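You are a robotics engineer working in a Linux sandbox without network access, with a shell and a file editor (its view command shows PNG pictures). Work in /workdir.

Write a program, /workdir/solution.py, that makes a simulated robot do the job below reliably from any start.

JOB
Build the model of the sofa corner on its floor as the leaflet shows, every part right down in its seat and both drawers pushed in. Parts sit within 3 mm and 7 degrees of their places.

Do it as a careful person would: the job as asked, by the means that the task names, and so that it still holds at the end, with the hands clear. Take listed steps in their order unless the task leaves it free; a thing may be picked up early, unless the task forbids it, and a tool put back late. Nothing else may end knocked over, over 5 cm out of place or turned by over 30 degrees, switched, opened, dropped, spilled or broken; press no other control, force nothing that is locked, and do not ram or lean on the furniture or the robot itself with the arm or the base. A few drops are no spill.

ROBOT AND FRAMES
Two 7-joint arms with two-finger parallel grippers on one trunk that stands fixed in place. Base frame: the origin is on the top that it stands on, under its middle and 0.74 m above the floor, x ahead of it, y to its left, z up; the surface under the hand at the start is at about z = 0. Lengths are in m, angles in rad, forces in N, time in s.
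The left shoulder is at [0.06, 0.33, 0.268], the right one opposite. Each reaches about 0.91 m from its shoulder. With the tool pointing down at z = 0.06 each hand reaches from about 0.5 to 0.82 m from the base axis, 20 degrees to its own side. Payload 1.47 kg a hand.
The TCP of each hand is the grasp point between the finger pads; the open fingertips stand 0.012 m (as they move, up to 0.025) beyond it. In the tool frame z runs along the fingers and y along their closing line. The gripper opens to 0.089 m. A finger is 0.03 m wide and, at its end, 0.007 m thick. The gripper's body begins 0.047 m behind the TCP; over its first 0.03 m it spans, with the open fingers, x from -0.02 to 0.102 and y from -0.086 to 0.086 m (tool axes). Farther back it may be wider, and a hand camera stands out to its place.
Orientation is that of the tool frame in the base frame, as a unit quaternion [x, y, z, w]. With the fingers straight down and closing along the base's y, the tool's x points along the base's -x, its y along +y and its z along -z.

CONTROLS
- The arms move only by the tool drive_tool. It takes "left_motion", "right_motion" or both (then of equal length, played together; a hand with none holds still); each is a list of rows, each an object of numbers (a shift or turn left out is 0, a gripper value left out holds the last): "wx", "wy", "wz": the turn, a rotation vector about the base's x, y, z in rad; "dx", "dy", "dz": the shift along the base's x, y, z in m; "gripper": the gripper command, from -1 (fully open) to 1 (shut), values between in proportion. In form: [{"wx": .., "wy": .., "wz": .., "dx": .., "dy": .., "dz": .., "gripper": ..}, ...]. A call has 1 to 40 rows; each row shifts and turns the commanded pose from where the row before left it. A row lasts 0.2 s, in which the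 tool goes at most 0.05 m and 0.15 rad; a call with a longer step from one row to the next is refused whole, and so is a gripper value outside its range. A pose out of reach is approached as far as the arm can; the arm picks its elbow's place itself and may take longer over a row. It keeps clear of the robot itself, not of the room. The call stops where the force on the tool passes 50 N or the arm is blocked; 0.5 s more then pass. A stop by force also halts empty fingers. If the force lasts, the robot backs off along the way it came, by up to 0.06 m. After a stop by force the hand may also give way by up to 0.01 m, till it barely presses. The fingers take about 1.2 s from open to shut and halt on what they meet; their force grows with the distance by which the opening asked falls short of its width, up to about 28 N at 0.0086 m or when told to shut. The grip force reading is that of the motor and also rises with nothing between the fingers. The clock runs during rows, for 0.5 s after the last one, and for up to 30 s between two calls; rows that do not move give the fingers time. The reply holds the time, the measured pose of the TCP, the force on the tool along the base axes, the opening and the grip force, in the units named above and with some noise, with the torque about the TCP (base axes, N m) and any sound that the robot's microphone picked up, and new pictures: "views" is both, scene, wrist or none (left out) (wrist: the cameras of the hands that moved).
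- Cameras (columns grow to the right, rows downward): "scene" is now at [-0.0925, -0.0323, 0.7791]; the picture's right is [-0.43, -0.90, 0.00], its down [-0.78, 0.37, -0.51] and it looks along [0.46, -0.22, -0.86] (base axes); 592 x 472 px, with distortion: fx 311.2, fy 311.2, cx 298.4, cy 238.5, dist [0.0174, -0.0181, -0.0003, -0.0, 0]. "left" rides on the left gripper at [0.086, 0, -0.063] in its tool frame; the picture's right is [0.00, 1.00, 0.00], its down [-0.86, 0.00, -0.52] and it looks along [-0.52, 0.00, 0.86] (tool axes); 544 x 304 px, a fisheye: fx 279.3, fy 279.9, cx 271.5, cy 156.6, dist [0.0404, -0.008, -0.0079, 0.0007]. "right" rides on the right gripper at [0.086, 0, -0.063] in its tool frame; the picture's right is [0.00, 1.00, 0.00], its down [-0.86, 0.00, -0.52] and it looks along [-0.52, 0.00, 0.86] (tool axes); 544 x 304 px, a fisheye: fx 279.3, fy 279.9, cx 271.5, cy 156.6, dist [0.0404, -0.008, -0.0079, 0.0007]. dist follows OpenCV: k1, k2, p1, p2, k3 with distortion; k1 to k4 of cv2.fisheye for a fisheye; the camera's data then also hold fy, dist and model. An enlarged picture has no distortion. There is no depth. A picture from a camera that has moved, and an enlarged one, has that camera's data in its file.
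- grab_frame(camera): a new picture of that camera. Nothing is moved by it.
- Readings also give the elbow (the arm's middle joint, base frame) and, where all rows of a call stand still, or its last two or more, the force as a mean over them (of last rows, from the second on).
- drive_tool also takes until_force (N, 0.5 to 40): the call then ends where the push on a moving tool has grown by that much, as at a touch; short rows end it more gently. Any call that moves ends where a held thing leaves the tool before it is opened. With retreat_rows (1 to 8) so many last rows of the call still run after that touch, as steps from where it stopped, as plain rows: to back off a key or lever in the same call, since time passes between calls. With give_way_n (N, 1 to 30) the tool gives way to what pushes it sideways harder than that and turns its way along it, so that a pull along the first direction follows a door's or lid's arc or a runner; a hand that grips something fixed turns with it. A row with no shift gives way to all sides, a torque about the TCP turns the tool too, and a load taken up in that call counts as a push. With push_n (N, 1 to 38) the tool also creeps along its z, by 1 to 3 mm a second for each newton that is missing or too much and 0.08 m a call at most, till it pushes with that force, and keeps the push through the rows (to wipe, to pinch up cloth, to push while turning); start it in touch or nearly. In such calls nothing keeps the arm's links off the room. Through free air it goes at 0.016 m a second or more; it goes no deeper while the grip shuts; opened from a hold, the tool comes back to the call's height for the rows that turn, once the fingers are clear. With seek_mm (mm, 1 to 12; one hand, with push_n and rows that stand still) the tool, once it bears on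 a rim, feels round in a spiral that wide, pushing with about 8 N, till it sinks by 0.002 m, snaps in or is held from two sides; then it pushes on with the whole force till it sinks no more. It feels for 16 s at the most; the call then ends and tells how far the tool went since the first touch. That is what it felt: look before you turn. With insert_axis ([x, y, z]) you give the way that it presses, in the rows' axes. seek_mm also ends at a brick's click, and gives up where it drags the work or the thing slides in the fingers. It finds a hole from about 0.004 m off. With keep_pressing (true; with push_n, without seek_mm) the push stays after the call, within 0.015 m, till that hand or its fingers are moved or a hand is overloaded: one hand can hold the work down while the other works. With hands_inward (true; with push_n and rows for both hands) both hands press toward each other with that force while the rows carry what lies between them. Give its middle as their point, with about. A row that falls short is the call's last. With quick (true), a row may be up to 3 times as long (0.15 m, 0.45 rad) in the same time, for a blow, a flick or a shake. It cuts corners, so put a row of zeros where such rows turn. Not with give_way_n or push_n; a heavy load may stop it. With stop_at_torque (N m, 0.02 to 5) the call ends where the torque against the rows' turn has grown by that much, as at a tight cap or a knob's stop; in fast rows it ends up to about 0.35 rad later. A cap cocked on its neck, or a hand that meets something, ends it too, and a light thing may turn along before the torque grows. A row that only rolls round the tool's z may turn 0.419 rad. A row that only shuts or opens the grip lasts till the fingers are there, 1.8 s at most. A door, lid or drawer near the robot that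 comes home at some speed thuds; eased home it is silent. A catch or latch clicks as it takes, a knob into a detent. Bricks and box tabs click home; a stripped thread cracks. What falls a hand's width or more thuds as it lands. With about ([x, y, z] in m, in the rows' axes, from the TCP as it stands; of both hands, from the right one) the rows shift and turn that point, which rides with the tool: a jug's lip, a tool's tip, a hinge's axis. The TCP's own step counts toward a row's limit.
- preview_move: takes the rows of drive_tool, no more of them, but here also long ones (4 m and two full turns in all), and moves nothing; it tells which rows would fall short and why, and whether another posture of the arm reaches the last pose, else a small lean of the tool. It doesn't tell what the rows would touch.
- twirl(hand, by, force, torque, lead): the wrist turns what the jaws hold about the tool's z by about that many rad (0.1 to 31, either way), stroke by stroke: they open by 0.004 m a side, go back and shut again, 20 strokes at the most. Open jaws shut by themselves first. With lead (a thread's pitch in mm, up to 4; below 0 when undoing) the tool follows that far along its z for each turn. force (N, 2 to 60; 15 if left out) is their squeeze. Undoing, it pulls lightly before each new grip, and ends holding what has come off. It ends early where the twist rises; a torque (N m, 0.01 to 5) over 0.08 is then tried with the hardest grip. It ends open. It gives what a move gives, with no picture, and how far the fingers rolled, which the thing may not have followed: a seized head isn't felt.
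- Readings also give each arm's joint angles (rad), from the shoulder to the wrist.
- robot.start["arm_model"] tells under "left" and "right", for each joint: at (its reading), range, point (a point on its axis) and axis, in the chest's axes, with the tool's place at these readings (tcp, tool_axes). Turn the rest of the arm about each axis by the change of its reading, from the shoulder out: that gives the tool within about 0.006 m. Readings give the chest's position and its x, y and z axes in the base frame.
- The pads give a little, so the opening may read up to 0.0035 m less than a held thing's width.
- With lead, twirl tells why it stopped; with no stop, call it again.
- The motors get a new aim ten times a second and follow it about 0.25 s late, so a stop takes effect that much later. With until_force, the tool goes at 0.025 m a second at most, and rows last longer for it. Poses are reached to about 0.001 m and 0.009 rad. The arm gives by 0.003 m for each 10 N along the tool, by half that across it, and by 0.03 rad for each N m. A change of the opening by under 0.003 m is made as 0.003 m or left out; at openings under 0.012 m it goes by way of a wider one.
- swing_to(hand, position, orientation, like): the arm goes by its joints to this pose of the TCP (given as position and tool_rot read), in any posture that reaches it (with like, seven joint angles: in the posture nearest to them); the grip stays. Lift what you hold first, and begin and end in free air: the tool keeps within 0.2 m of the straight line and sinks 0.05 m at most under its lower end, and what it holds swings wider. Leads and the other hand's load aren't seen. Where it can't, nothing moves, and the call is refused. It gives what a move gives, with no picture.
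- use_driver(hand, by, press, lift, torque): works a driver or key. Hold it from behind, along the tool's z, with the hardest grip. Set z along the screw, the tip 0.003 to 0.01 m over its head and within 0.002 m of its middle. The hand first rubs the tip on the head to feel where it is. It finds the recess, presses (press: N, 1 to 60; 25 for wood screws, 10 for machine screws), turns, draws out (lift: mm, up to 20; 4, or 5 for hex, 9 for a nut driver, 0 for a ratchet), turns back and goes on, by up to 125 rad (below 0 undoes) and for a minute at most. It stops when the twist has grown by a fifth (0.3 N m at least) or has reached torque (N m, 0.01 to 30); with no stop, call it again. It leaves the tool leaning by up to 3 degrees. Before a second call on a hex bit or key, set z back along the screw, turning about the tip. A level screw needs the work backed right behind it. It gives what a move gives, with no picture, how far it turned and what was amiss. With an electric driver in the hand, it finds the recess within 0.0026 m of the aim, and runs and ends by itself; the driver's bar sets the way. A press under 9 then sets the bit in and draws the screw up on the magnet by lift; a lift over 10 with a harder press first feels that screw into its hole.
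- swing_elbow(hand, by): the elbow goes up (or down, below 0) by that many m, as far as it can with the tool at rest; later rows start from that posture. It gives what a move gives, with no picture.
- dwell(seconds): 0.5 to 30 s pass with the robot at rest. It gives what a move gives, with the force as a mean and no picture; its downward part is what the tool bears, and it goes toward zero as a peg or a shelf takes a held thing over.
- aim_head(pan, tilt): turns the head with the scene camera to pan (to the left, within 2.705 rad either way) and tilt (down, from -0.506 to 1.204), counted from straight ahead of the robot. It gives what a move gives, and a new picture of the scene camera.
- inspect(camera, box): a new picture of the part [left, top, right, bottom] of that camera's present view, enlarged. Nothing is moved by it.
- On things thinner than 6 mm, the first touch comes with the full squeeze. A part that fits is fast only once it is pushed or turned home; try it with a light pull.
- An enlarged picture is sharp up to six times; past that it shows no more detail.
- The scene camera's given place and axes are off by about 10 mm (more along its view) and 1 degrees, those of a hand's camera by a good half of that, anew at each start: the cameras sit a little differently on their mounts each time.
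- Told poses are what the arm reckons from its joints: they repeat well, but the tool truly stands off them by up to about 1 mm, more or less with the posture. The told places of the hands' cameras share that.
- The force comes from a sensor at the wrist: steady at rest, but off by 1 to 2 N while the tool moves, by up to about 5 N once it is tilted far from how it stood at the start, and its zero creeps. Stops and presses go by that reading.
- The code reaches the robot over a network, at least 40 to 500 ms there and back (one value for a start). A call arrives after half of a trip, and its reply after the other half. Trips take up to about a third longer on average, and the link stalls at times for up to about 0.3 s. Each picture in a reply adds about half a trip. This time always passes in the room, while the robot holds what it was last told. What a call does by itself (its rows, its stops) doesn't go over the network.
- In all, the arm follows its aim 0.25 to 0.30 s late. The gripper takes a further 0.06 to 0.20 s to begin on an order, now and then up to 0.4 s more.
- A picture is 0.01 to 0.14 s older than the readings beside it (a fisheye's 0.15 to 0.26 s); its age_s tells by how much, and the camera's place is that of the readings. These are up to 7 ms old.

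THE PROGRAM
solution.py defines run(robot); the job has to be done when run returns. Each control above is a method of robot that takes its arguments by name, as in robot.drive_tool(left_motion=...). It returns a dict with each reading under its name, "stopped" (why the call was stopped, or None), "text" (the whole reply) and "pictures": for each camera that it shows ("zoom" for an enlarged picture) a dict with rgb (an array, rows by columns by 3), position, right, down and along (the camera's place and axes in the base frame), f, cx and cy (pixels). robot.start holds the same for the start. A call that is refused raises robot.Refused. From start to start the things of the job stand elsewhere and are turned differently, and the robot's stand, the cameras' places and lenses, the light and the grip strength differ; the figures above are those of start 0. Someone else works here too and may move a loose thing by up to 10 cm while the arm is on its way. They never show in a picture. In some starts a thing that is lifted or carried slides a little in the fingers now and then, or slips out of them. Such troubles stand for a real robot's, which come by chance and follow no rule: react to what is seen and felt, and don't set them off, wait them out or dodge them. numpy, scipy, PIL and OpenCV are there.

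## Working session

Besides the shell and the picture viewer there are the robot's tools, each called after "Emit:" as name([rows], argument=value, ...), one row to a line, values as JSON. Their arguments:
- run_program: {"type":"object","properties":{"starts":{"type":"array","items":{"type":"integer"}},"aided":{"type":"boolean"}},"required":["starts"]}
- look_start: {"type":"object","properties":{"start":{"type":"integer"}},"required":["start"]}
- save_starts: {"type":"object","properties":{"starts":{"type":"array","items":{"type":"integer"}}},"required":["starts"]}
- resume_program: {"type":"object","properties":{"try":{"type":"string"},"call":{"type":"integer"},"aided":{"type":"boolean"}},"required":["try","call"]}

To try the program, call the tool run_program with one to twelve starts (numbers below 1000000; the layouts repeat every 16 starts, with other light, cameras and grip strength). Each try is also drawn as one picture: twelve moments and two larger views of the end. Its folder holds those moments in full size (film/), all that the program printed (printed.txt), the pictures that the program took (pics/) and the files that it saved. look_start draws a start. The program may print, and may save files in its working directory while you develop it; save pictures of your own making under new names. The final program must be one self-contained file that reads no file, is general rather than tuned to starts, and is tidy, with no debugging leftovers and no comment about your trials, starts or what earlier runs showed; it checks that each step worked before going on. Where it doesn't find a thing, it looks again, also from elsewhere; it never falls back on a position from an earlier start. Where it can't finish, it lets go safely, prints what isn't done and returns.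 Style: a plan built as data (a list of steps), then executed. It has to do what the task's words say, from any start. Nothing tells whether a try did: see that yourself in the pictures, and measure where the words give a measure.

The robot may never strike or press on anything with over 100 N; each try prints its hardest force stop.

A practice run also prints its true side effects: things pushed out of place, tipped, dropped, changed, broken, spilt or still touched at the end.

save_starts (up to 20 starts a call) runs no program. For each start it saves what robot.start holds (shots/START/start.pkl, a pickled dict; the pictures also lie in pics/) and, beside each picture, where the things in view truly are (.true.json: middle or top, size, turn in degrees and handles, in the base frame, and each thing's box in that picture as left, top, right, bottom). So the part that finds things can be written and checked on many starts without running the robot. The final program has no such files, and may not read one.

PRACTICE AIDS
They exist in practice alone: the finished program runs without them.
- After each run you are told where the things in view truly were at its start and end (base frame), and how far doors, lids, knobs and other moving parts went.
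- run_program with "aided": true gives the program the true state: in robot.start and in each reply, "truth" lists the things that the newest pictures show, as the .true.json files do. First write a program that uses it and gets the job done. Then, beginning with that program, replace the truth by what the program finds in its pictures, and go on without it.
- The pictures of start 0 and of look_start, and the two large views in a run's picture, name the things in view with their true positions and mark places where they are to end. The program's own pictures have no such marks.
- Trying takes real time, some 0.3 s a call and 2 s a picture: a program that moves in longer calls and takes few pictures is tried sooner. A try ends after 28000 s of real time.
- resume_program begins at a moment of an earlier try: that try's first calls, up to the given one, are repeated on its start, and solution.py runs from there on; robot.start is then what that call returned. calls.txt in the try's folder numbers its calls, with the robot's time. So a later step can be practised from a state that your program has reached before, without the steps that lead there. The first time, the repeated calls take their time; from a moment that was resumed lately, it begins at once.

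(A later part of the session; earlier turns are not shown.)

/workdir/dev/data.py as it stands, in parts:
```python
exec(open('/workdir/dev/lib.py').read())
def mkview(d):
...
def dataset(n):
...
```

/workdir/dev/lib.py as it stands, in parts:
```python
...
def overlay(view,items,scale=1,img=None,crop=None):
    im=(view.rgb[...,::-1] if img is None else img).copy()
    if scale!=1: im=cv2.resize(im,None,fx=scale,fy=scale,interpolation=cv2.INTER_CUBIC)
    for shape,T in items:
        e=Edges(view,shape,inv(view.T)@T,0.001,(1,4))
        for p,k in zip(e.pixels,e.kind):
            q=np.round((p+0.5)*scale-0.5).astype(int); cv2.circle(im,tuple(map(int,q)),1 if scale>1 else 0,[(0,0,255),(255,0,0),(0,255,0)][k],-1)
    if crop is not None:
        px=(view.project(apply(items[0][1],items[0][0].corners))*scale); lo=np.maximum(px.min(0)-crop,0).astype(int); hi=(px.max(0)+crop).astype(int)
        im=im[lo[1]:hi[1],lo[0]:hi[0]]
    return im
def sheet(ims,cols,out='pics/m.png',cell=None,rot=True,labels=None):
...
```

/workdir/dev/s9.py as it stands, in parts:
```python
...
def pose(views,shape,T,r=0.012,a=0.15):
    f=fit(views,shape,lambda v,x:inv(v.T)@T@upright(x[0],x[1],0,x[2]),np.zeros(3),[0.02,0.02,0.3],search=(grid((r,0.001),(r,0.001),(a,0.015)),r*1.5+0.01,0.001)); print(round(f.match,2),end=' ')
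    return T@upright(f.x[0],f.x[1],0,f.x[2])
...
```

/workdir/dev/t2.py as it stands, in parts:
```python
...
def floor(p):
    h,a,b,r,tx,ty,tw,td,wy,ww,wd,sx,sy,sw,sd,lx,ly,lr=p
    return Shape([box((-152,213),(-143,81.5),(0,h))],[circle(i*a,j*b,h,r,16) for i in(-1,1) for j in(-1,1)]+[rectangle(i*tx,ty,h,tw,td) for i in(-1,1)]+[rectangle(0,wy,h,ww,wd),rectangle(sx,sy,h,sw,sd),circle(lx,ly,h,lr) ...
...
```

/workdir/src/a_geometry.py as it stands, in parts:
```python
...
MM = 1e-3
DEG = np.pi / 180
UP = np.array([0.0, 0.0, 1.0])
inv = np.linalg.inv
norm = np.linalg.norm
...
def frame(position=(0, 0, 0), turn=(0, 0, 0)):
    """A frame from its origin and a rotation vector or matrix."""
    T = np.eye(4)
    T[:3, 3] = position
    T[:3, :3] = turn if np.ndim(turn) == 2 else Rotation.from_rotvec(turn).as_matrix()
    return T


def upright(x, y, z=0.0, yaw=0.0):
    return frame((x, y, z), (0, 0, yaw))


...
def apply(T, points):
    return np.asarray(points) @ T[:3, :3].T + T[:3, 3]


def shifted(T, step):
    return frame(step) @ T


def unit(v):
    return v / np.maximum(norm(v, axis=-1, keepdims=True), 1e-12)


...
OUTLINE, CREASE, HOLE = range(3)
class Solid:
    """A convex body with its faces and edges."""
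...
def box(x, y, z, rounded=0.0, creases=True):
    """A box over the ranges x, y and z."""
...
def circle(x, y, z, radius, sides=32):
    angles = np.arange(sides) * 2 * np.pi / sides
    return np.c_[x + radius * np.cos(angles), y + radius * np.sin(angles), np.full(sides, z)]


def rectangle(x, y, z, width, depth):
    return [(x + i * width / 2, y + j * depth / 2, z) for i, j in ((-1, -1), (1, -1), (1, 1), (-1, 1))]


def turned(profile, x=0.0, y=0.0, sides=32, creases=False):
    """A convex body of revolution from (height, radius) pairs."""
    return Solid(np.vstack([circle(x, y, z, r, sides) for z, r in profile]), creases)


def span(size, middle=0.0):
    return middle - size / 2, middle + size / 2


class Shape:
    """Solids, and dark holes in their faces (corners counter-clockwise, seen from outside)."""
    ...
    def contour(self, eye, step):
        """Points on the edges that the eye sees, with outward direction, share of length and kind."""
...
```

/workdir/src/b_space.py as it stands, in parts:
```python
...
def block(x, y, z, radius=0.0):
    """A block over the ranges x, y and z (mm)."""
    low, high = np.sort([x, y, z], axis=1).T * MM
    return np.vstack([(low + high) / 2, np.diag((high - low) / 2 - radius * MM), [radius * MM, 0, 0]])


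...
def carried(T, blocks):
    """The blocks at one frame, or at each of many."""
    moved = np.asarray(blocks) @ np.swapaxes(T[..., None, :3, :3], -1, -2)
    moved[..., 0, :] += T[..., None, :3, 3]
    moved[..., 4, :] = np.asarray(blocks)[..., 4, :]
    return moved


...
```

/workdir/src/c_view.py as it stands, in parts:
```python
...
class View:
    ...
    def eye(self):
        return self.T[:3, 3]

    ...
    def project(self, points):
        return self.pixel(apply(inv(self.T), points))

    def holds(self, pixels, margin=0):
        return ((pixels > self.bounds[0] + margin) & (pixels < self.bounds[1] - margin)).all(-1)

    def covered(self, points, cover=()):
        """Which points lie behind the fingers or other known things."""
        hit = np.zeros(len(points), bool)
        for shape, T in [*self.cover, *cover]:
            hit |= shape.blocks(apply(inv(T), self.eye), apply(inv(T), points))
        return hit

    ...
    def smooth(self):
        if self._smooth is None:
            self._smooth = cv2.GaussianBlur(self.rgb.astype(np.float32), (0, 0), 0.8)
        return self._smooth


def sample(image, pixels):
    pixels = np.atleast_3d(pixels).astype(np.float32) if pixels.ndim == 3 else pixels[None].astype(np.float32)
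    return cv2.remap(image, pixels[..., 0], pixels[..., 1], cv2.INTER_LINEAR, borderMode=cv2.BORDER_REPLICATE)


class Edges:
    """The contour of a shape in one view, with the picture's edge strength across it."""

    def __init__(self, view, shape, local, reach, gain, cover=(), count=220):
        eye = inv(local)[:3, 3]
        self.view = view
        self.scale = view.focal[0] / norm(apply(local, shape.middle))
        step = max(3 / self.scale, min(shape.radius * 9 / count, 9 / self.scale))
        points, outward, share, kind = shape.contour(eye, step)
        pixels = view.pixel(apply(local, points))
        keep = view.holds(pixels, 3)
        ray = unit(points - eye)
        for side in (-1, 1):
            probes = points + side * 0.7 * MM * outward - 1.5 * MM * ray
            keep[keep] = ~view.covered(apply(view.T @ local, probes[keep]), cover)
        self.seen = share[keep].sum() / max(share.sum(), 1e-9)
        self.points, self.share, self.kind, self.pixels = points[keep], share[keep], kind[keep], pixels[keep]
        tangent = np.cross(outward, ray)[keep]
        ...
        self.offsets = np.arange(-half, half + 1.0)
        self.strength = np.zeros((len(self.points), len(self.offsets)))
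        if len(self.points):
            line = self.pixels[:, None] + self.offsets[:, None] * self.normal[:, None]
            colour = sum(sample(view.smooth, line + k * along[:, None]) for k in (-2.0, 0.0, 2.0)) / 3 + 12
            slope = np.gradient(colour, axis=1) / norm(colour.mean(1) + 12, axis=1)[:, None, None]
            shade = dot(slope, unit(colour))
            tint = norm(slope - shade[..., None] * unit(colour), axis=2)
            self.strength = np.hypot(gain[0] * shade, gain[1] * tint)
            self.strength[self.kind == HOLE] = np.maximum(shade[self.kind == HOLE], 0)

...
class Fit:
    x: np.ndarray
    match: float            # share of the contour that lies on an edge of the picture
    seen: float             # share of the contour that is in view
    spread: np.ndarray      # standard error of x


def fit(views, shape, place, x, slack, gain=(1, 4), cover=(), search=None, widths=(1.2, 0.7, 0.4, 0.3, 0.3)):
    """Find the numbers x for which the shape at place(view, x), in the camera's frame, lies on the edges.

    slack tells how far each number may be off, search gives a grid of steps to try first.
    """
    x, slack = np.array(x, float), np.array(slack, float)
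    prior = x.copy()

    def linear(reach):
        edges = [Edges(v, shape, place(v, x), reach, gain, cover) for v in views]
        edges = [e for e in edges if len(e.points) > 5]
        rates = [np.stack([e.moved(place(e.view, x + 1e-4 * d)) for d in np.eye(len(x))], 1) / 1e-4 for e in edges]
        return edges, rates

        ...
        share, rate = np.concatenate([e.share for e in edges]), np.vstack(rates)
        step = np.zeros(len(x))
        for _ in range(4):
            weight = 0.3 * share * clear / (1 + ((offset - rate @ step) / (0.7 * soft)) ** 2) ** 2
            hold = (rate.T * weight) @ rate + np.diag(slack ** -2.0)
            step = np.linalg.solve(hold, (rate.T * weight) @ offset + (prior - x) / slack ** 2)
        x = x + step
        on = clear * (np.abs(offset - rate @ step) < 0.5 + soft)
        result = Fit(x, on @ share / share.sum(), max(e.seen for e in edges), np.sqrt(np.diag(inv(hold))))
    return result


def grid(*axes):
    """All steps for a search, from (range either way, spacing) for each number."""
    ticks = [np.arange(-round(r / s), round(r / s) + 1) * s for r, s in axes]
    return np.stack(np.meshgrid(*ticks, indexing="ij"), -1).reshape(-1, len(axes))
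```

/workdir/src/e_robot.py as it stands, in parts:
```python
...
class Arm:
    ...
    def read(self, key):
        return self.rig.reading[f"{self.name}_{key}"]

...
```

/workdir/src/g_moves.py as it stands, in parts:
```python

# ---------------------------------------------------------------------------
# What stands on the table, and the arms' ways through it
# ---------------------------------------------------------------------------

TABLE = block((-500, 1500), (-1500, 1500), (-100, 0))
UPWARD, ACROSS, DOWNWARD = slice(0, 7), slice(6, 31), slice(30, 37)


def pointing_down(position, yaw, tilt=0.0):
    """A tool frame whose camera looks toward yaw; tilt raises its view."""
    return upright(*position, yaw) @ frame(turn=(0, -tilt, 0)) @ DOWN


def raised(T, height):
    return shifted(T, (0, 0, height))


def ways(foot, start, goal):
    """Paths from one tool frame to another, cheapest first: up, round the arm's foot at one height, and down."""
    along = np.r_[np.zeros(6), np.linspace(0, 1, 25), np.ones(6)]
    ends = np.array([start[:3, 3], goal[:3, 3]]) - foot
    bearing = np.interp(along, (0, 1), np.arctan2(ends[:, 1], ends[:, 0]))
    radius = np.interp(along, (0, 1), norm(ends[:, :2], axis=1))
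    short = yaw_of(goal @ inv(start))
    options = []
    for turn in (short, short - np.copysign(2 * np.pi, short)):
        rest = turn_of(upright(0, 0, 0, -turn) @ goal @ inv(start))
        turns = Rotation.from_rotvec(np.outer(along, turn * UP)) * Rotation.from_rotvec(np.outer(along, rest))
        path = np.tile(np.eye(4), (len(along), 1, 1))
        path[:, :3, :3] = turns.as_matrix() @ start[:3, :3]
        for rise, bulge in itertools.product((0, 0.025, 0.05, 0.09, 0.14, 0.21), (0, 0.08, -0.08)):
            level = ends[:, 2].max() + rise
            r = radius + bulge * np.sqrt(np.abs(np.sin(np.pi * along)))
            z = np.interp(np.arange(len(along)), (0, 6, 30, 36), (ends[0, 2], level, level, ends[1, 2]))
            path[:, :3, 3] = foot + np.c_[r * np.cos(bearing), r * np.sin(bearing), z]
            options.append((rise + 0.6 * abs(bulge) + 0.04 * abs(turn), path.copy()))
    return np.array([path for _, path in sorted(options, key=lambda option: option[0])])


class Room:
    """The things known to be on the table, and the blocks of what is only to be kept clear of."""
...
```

View /workdir/pics/m.png

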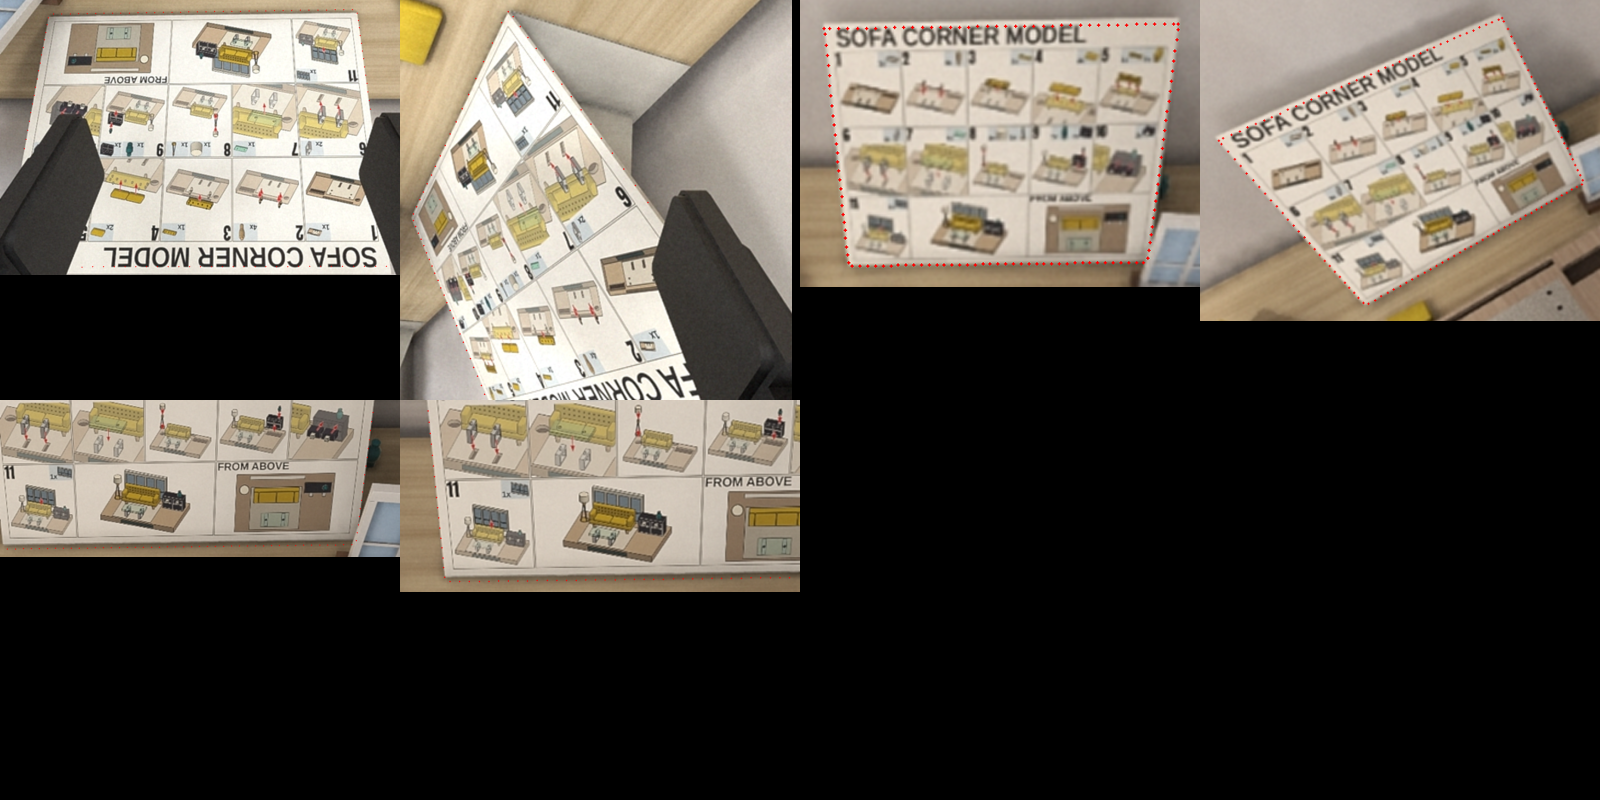

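```bash
cd /workdir
python - <<'E'
s=open('src/d_parts.py').read()
head='''

# ---------------------------------------------------------------------------
# The kit (mm). Each part has its origin in the middle of its underside,
# x to the right and y to the back as it stands in the model.
# ---------------------------------------------------------------------------

X, Y, Z = range(3)
BOTH = (-1, 1)
ROUND = 0

# Colours as they differ from the table's: log red/green, log green/blue, log brightness.
BEECH, YELLOW, BRASS = (0.08, 0.10, -0.15), (0.03, 0.80, 0.0), (0.11, 0.44, -0.2)
GREY, BLUE, DARK = (-0.07, -0.14, 0.1), (-0.2, -0.3, 0.1), (-0.05, -0.22, -0.9)
GREEN, TEAL, BROWN = (-0.32, -0.06, 0.0), (-0.45, -0.16, -0.6), (0.11, -0.05, -0.55)


@dataclass(eq=False)
class Kind:
    name: str
    shape: Shape
    colours: tuple = ()
    grips: tuple = ()       # (closing axis, x, y and z range of what the pads can bear on)
    turns: int = 1          # in how many ways it can be turned on the spot and look the same
    lowest: float = 2.0     # how near to its underside the fingertips may come in its seat
    falls: tuple = ()       # the sides that it can come to lie on

    def __post_init__(self):
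        self.blocks = np.array([block(*np.c_[s.corners.min(0), s.corners.max(0)] / MM) for s in self.shape.solids])
        self.bulk = block(*np.c_[self.shape.low, self.shape.high] / MM)[None]
        self.rests = [np.eye(4)] + [self.lying_on(side) for side in self.falls]

    def lying_on(self, side):
        """Its pose on the table, with that side down and its middle over the origin."""
        planes = ConvexHull(self.shape.corners).equations
        nearness = planes[:, :3] @ side / -(planes[:, :3] @ self.shape.middle + planes[:, 3])
        down = unit(planes[nearness > nearness.max() * (1 - 1e-6), :3].mean(0))
        T = frame(turn=Rotation.align_vectors([-UP], [down])[0].as_matrix())
        return shifted(T, -np.r_[apply(T, self.shape.middle)[:2], apply(T, self.shape.corners)[:, 2].min()])


@dataclass(eq=False)
class Thing:
    kind: Kind
    pose: np.ndarray

    @property
    def middle(self):
        return apply(self.pose, self.kind.shape.middle)

    @property
    def corners(self):
        return apply(self.pose, self.kind.shape.corners)

    @property
    def blocks(self):
        return carried(self.pose, self.kind.blocks)


def cushion(name, size, axes, holes, **more):
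    flat = [span(length - 6, middle) for length, middle in zip(size, (0, 0, size[2] / 2))]
    whole = [span(size[0]), span(size[1]), (0, size[2])]
    grips = [(axis, *flat[:axis], whole[axis], *flat[axis + 1:]) for axis in axes]
    return Kind(name, Shape([box(*whole, rounded=4)], holes), [YELLOW], grips, **more)


def pin(x, y, foot, top, radius=3.0):
    return turned([(foot, radius), (top - 2, radius), (top, radius - 1.3)], x, y, 16)


def sockets(*places):
    return [circle(x, y, 0, 3.4, 12)[::-1] for x, y in places]


def on_front(outline):
    """An outline drawn on a level face, stood up so that it faces the front."""
    return np.array(outline)[:, [0, 2, 1]]


FRONT, REAR, SIDE, HEAD = (0, -1, 0), (0, 1, 0), (1, 0, 0), (0, 0, 1)
BASE_PINS = [(s * x, y) for s in BOTH for x, y in ((14.7, -8.2), (50.7, -8.2), (75.2, -19.2), (75.2, 2.8), (55, 21.2))]
BUTTONS = [on_front(circle(6.43 * k, z, -7.35, 1.95, 8)) for k in range(-9, 10, 2) for z in (24.9, 38.9)]

FLOOR = Kind("floor", Shape(
    [box((-150, 209), (-141, 80), (0, 30))],
    [circle(66 * i, 17 * j, 30, 4.45, 16) for i in BOTH for j in BOTH]
    + [rectangle(32 * i, -94, 30, 12.65, 48.6) for i in BOTH]
    + [rectangle(0, 66, 30, 200.9, 12.75), rectangle(152, 26, 30, 100.8, 40.7), circle(-120, 22, 30, 16.3)],
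    outlined=False))
LEG = Kind("leg", Shape([turned([(0, 3.2), (1, 4.15), (10.6, 4.15)]), turned([(10.6, 4.4), (21.5, 6.5), (32.4, 6.5)]),
                         pin(0, 0, 32.4, 39, 3.5)]),
           [BEECH], [(X, span(13), span(4), (21.5, 32.4))], ROUND, lowest=14, falls=[FRONT])
BASE = Kind("base", Shape([box(span(167.8), span(57.8), (0, 16), rounded=3)] + [pin(x, y, 16, 23.8) for x, y in BASE_PINS],
                          sockets(*itertools.product((-66, 66), (-17, 17)))),
            [YELLOW], [(Y, span(162), span(57.8), (2.5, 13.5))])
PAD = cushion("pad", (63.8, 40.8, 13.9), (X, Y), sockets((-18, 0), (18, 0)), turns=2, falls=[HEAD])
BACK = cushion("back", (167.8, 14.7, 50), (Y, Z, X), BUTTONS + sockets((-55, 0), (55, 0)), lowest=18, falls=[FRONT, REAR])
ARMREST = cushion("armrest", (16.9, 40.8, 32.2), (X, Y, Z), sockets((0, -11), (0, 11)), turns=2, lowest=16, falls=[SIDE])
TRESTLE = Kind("trestle", Shape([box(span(12), span(48), (0, 12.5)), box(span(12), span(48), (34, 41.4)), pin(0, 0, 41.4, 50)]
                                + [box(span(12), span(4.9, 21.55 * s), (12.5, 34)) for s in BOTH]),
               [GREY], [(Y, span(12), span(48), (0, 41.4)), (X, span(12), span(48), (34, 41.4))], 2, lowest=16, falls=[SIDE])
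TOP = Kind("table top", Shape([box(span(103.7), span(53.6), (0, 8.5))]),
           [GREEN], [(Y, span(103.7), span(53.6), (0, 8.5))], 2, lowest=1)
STAND = Kind("lamp stand", Shape([turned([(0, 16), (11.5, 16)], creases=True), turned([(82, 5.9), (100, 5.9)], creases=True),
                                  turned([(11.5, 11), (82, 4.5)]), pin(0, 0, 100, 112)]),
             [BRASS], [(X, span(11.8), span(4), (82, 100))], ROUND, falls=[FRONT])
SHADE = Kind("lampshade", Shape([turned([(0, 18), (27, 17.1)], creases=True)], sockets((0, 0))),
             [GREY], [(X, span(35.5), span(4), (0, 27))], ROUND, falls=[FRONT, HEAD])
SIDEBOARD = Kind("sideboard", Shape([Solid(rectangle(0, 0, 0, 97.4, 37.4) + rectangle(0, 0, 1.3, 100, 40) + rectangle(0, 0, 77.4, 100, 40))],
                                    [circle(26, 0, 77.4, 7.5)] + [on_front(rectangle(24 * s, 56.5, -20, 44, 21)) for s in BOTH]),
                 [DARK], [(Y, span(100), span(40), (0, 77.4)), (Z, span(100), span(40), (0, 77.4))], lowest=14, falls=[FRONT, REAR])
VASE = Kind("vase", Shape([turned([(0, 6.7), (8.2, 6.7)]), turned([(8.2, 7), (13.6, 9.5), (23.8, 9.5), (30.5, 4.7)]),
                           turned([(30.5, 4.7), (36.8, 5.85)], creases=True)]),
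            [TEAL], [(X, span(19), span(4), (13.6, 23.8))], ROUND, lowest=11, falls=[FRONT])
DRAWER = Kind("drawer", Shape([box(span(42.8), (-11, 24), (0, 19.7)), box(span(12), (-24, -11), (4.5, 15.3))]),
              [DARK], [(X, span(12), (-24, -11), (4.5, 15.3)), (X, span(42.8), (-11, 24), (0, 19.7))], lowest=-4)
WINDOW = Kind("window", Shape([box(span(200), span(12), (0, 139))]),
              [GREY, BLUE], [(Y, span(200), span(12), (0, 139))], 2)
WINDOW.rests = [upright(0, 0, 6.5 * MM)]

WINDOW_RACK = Kind("window rack", Shape([box(span(220), span(40), (0, 16))]), [BROWN], turns=2)
LEG_RACK = Kind("leg rack", Shape([box(span(160), span(40), (0, 16))], [circle(20 * k, 0, 16, 4.9, 12) for k in (-3, -1, 1, 3)]),
                [BROWN], turns=2)
LEAFLET = Kind("leaflet", Shape([Solid([(210 * s, y + t, z) for s in BOTH for y, z in ((0, 0), (151, 262)) for t in (0, 4)], False)]))
LEAFLET.blocks = np.vstack([carried(frame(turn=(-30 * DEG, 0, 0)), [block(span(424), (-2, 6), (0, 306))]),
                            [block(span(424), (0, 195), (0, 5)), block(span(300), (80, 195), (0, 140))]])
'''
open('src/d_parts.py','w').write(head)
s=open('src/c_view.py').read()
s=s.replace('''    spread: np.ndarray      # standard error of x
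''','''    spread: np.ndarray      # standard error of x
    evidence: float = 0.0   # length of the contour that lies on edges, less that which doesn't (m)
''')
s=s.replace('''        result = Fit(x, on @ share / share.sum(), max(e.seen for e in edges), np.sqrt(np.diag(inv(hold))))
''','''        length = np.concatenate([e.share * e.step for e in edges])
        result = Fit(x, on @ share / share.sum(), max(e.seen for e in edges), np.sqrt(np.diag(inv(hold))), (2 * on - 1) @ length)
''')
s=s.replace('''        step = max(3 / self.scale, min(shape.radius * 9 / count, 9 / self.scale))
        points, outward, share, kind = shape.contour(eye, step)
''','''        self.step = max(3 / self.scale, min(shape.radius * 9 / count, 9 / self.scale))
        points, outward, share, kind = shape.contour(eye, self.step)
''')
open('src/c_view.py','w').write(s)
E
cat > src/fa_spot.py <<'E'


# ---------------------------------------------------------------------------
# Finding the parts by their colours and outlines
# ---------------------------------------------------------------------------

COARSE = 2
TINT_NOISE = np.array([0.03, 0.04, 0.25], np.float32)


def tints(colours):
    red, green, blue = np.moveaxis(np.log(colours + 8), -1, 0)
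    return np.stack([red - green, green - blue, green], -1)


def table_tint(views, floor):
    """The table's colour in one camera, from round the floor."""
    points = apply(floor, grid((0.3, 0.01), (0.2, 0.01), (0, 1)) + FLOOR.shape.middle * (1, 1, 0))
    found = []
    for view in views:
        pixels = view.project(points)
        keep = view.holds(pixels) & ~view.covered(points + 1 * MM * UP, [(FLOOR.shape, floor)])
        found.append(sample(view.smooth, pixels)[0][keep])
    return np.median(tints(np.vstack(found)), 0)


class Tinted:
    """A view at half size, as the difference of its colours from the bare table nearby."""

    def __init__(self, view, table):
        self.view, self.maps = view, {}
        tint = tints(view.smooth[::COARSE, ::COARSE]) - table.astype(np.float32)
        ground = 0
        for tolerance in (2.5, 1.2):
            bare = np.exp(-0.5 * (((tint - ground) / (tolerance * TINT_NOISE)) ** 2).sum(2, keepdims=True))
            ground = cv2.GaussianBlur(tint * bare, (0, 0), 10) / (cv2.GaussianBlur(bare, (0, 0), 10)[..., None] + 0.03)
        self.tint = (tint - ground * np.float32((1, 1, 0.5))) / TINT_NOISE

    def likeness(self, kind):
        """From 0 to 1, how much of each pixel has the colour of this kind."""
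        for colour in set(kind.colours) - set(self.maps):
            aim = np.float32(colour) / TINT_NOISE
            share = np.clip(self.tint @ aim / (aim @ aim), 0, 1.6)
            stray = norm(self.tint - share[..., None] * aim, axis=2) / (1.5 + 0.2 * share * norm(aim))
            self.maps[colour] = np.minimum(share, 1) * np.exp(-0.5 * stray ** 2)
        return np.max([self.maps[colour] for colour in kind.colours], 0)

    def on_level(self, pixels, z):
        """Where the lines of sight through these pixels of the half-size picture cross a height."""
        view = self.view
        rays = np.insert((np.atleast_2d(pixels) * COARSE - view.centre) / view.focal, 2, 1, 1) @ view.T[:3, :3].T
        return view.eye + rays * ((z - view.eye[2]) / np.minimum(rays[:, 2:], -0.05))

    def stencil(self, thing):
        """The thing's silhouette less a band round it, and the pixel of its corner."""
        outlines = [self.view.project(apply(thing.pose, s.corners)) / COARSE for s in thing.kind.shape.solids]
        corner = np.floor(np.vstack(outlines).min(0)).astype(int) - 4
        inside = np.zeros(np.clip(np.ceil(np.vstack(outlines).max(0)).astype(int) + 5 - corner, 1, 600)[::-1], np.uint8)
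        for outline in outlines:
            cv2.fillConvexPoly(inside, cv2.convexHull(np.round((outline - corner) * 8).astype(np.int32)), 1, shift=3)
        band = cv2.dilate(inside, np.ones((7, 7))) - inside
        return np.float32(inside / max(inside.sum(), 1) - band / max(band.sum(), 1)), corner

    def slide(self, thing, likeness, reach):
        """Slide the thing over its support, by up to reach pixels, to where its colour fills it best."""
        stencil, corner = self.stencil(thing)
        size = np.array(stencil.shape[::-1]) + 2 * reach
        patch = cv2.warpAffine(likeness, np.c_[np.eye(2), reach - corner], tuple(size), flags=cv2.INTER_NEAREST)
        _, score, _, place = cv2.minMaxLoc(cv2.matchTemplate(patch, stencil, cv2.TM_CCORR))
        pixel = self.view.project(thing.middle) / COARSE + place - reach
        return score, Thing(thing.kind, shifted(thing.pose, self.on_level(pixel, thing.middle[2])[0] - thing.middle))

    def patches(self, kind, z, cover):
        """Places at this height where the picture has a patch of the kind's colour."""
        likeness = self.likeness(kind)
        scale = self.view.focal[0] / COARSE / (1.3 * (self.view.eye[2] - z))
        size = max(1.0, 0.3 * scale * np.prod(kind.shape.high - kind.shape.low) ** (1 / 3))
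        blob = cv2.GaussianBlur(likeness, (0, 0), size) - cv2.GaussianBlur(likeness, (0, 0), 2.5 * size)
        peaks = np.argwhere((blob > 0.12) & (blob == cv2.dilate(blob, np.ones((int(4 * size) | 1,) * 2))))[:, ::-1]
        points = self.on_level(peaks, z)
        return points[self.view.holds(peaks * COARSE, 4) & in_reach(points) & ~self.view.covered(points, cover)]

    def contrast(self, thing, cover):
        """How much more of its colour lies inside the thing's outline than outside; None if too little is in view."""
        if not self.view.holds(self.view.project(thing.middle)):
            return None
        edges = Edges(self.view, thing.kind.shape, inv(self.view.T) @ thing.pose, 0, cover=cover)
        rim = edges.kind == OUTLINE
        if edges.seen < 0.5 or rim.sum() < 6:
            return None
        steps = np.array([-4, -2.5, 3, 4.5])[:, None] * edges.normal[rim, None]
        amounts = sample(self.likeness(thing.kind), (edges.pixels[rim, None] + steps) / COARSE)
        return np.average(amounts @ (0.5, 0.5, -0.5, -0.5), weights=edges.share[rim])


def in_reach(points):
    return (points[..., 0] > -0.1) & (points[..., 0] < 0.75) & (np.abs(points[..., 1]) < 1.0)


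def slid(pose, x):
    """The pose shifted over the table by x[0] and x[1], and turned on the spot by x[2]."""
    return frame(pose[:3, 3] + (x[0], x[1], 0), upright(0, 0, 0, x[2])[:3, :3] @ pose[:3, :3])


def spins_freely(thing):
    return thing.kind.turns == ROUND and abs(thing.pose[2, 2]) > 0.9


def refit(thing, views, cover, reach, turn, widths=(1.2, 0.7, 0.4, 0.3, 0.3)):
    """The thing where its edges fit these views, up to reach and turn from where it was thought to be; and the fit."""
    turn = 1e-6 if spins_freely(thing) else turn
    cell = reach / 8
    steps = grid((reach, cell), (reach, cell), (turn, max(cell / thing.kind.shape.radius, turn / 8)))
    found = fit(views, thing.kind.shape, lambda v, x: inv(v.T) @ slid(thing.pose, x), np.zeros(3), [reach, reach, turn],
                cover=cover, search=(steps, 1.5 * reach + turn * thing.kind.shape.radius, 0.7 * cell), widths=widths)
    return Thing(thing.kind, slid(thing.pose, found.x)), found


def proposals(kind, tinted, supports, cover):
    """Things of this kind that would explain a patch of colour in one of the views, with their scores."""
    found = []
    for seen, support, rest in itertools.product(tinted, supports, kind.rests):
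        model = Thing(kind, raised(rest, support))
        likeness = seen.likeness(kind)
        sweep = 0 if spins_freely(model) else 360 if kind.turns != 2 or rest is not kind.rests[0] else 180
        for point in seen.patches(kind, model.middle[2], cover):
            reach = int(0.5 * kind.shape.radius * seen.view.focal[0] / COARSE / norm(point - seen.view.eye)) + 3
            yaws = np.arange(0, sweep + 1, 10 if kind.shape.radius > 0.05 else 15) * DEG
            turned_ones = [Thing(kind, upright(0, 0, 0, yaw) @ model.pose) for yaw in yaws]
            found.append(max((seen.slide(Thing(kind, shifted(t.pose, point - t.middle)), likeness, reach) for t in turned_ones),
                             key=lambda pair: pair[0]))
    return sorted((pair for pair in found if pair[0] > 0.25), key=lambda pair: -pair[0])
E
python - <<'E'
s=open('/workdir/src/c_view.py').read()
s=s.replace("def __init__(self, view, shape, local, reach, gain, cover=(), count=220):","def __init__(self, view, shape, local, reach, cover=(), count=220):")
s=s.replace("self.strength = np.hypot(gain[0] * shade, gain[1] * tint)","self.strength = np.hypot(shade, 4 * tint)")
s=s.replace("def fit(views, shape, place, x, slack, gain=(1, 4), cover=(),","def fit(views, shape, place, x, slack, cover=(),")
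s=s.replace("Edges(v, shape, place(v, x), reach, gain, cover)","Edges(v, shape, place(v, x), reach, cover)")
open('/workdir/src/c_view.py','w').write(s)
s=open('/workdir/dev/lib.py').read().replace(",0.001,(1,4))",",0.001)"); open('/workdir/dev/lib.py','w').write(s)
s=open('/workdir/src/g_moves.py').read()
s=s.replace('''def raised(T, height):
    return shifted(T, (0, 0, height))


''','')
open('/workdir/src/g_moves.py','w').write(s)
s=open('/workdir/src/a_geometry.py').read()
s=s.replace('''def unit(v):''','''def raised(T, height):
    return shifted(T, (0, 0, height))


def unit(v):''')
open('/workdir/src/a_geometry.py','w').write(s)
E
cat > dev/s11.py <<'E'
exec(open('dev/data.py').read())
ims=[]
for n,k,i in [(1,'hand',3),(10,'hand',4),(4,'scene',11)]:
    o=dataset(n); v=o[k][i]; same=[w for w in o['cal'] if w.hand==v.hand] if k=='hand' else o['scene'][8:]
    t0=time.time(); t=Tinted(v,table_tint(same,o['floor']))
    ims+=[v.rgb[...,::-1]]
    for ks in((LEG,STAND,TOP),(SIDEBOARD,SHADE,BASE),(LEG_RACK,VASE,WINDOW)): ims.append((np.stack([t.likeness(k) for k in ks],-1)[...,::-1]*255).astype(np.uint8))
    print(time.time()-t0)
sheet(ims,4,rot=False,cell=450)
E
rm -f pics/m.png; python dev/s11.py
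```

```text
0.05351090431213379
0.050179481506347656
0.03712821006774902
```

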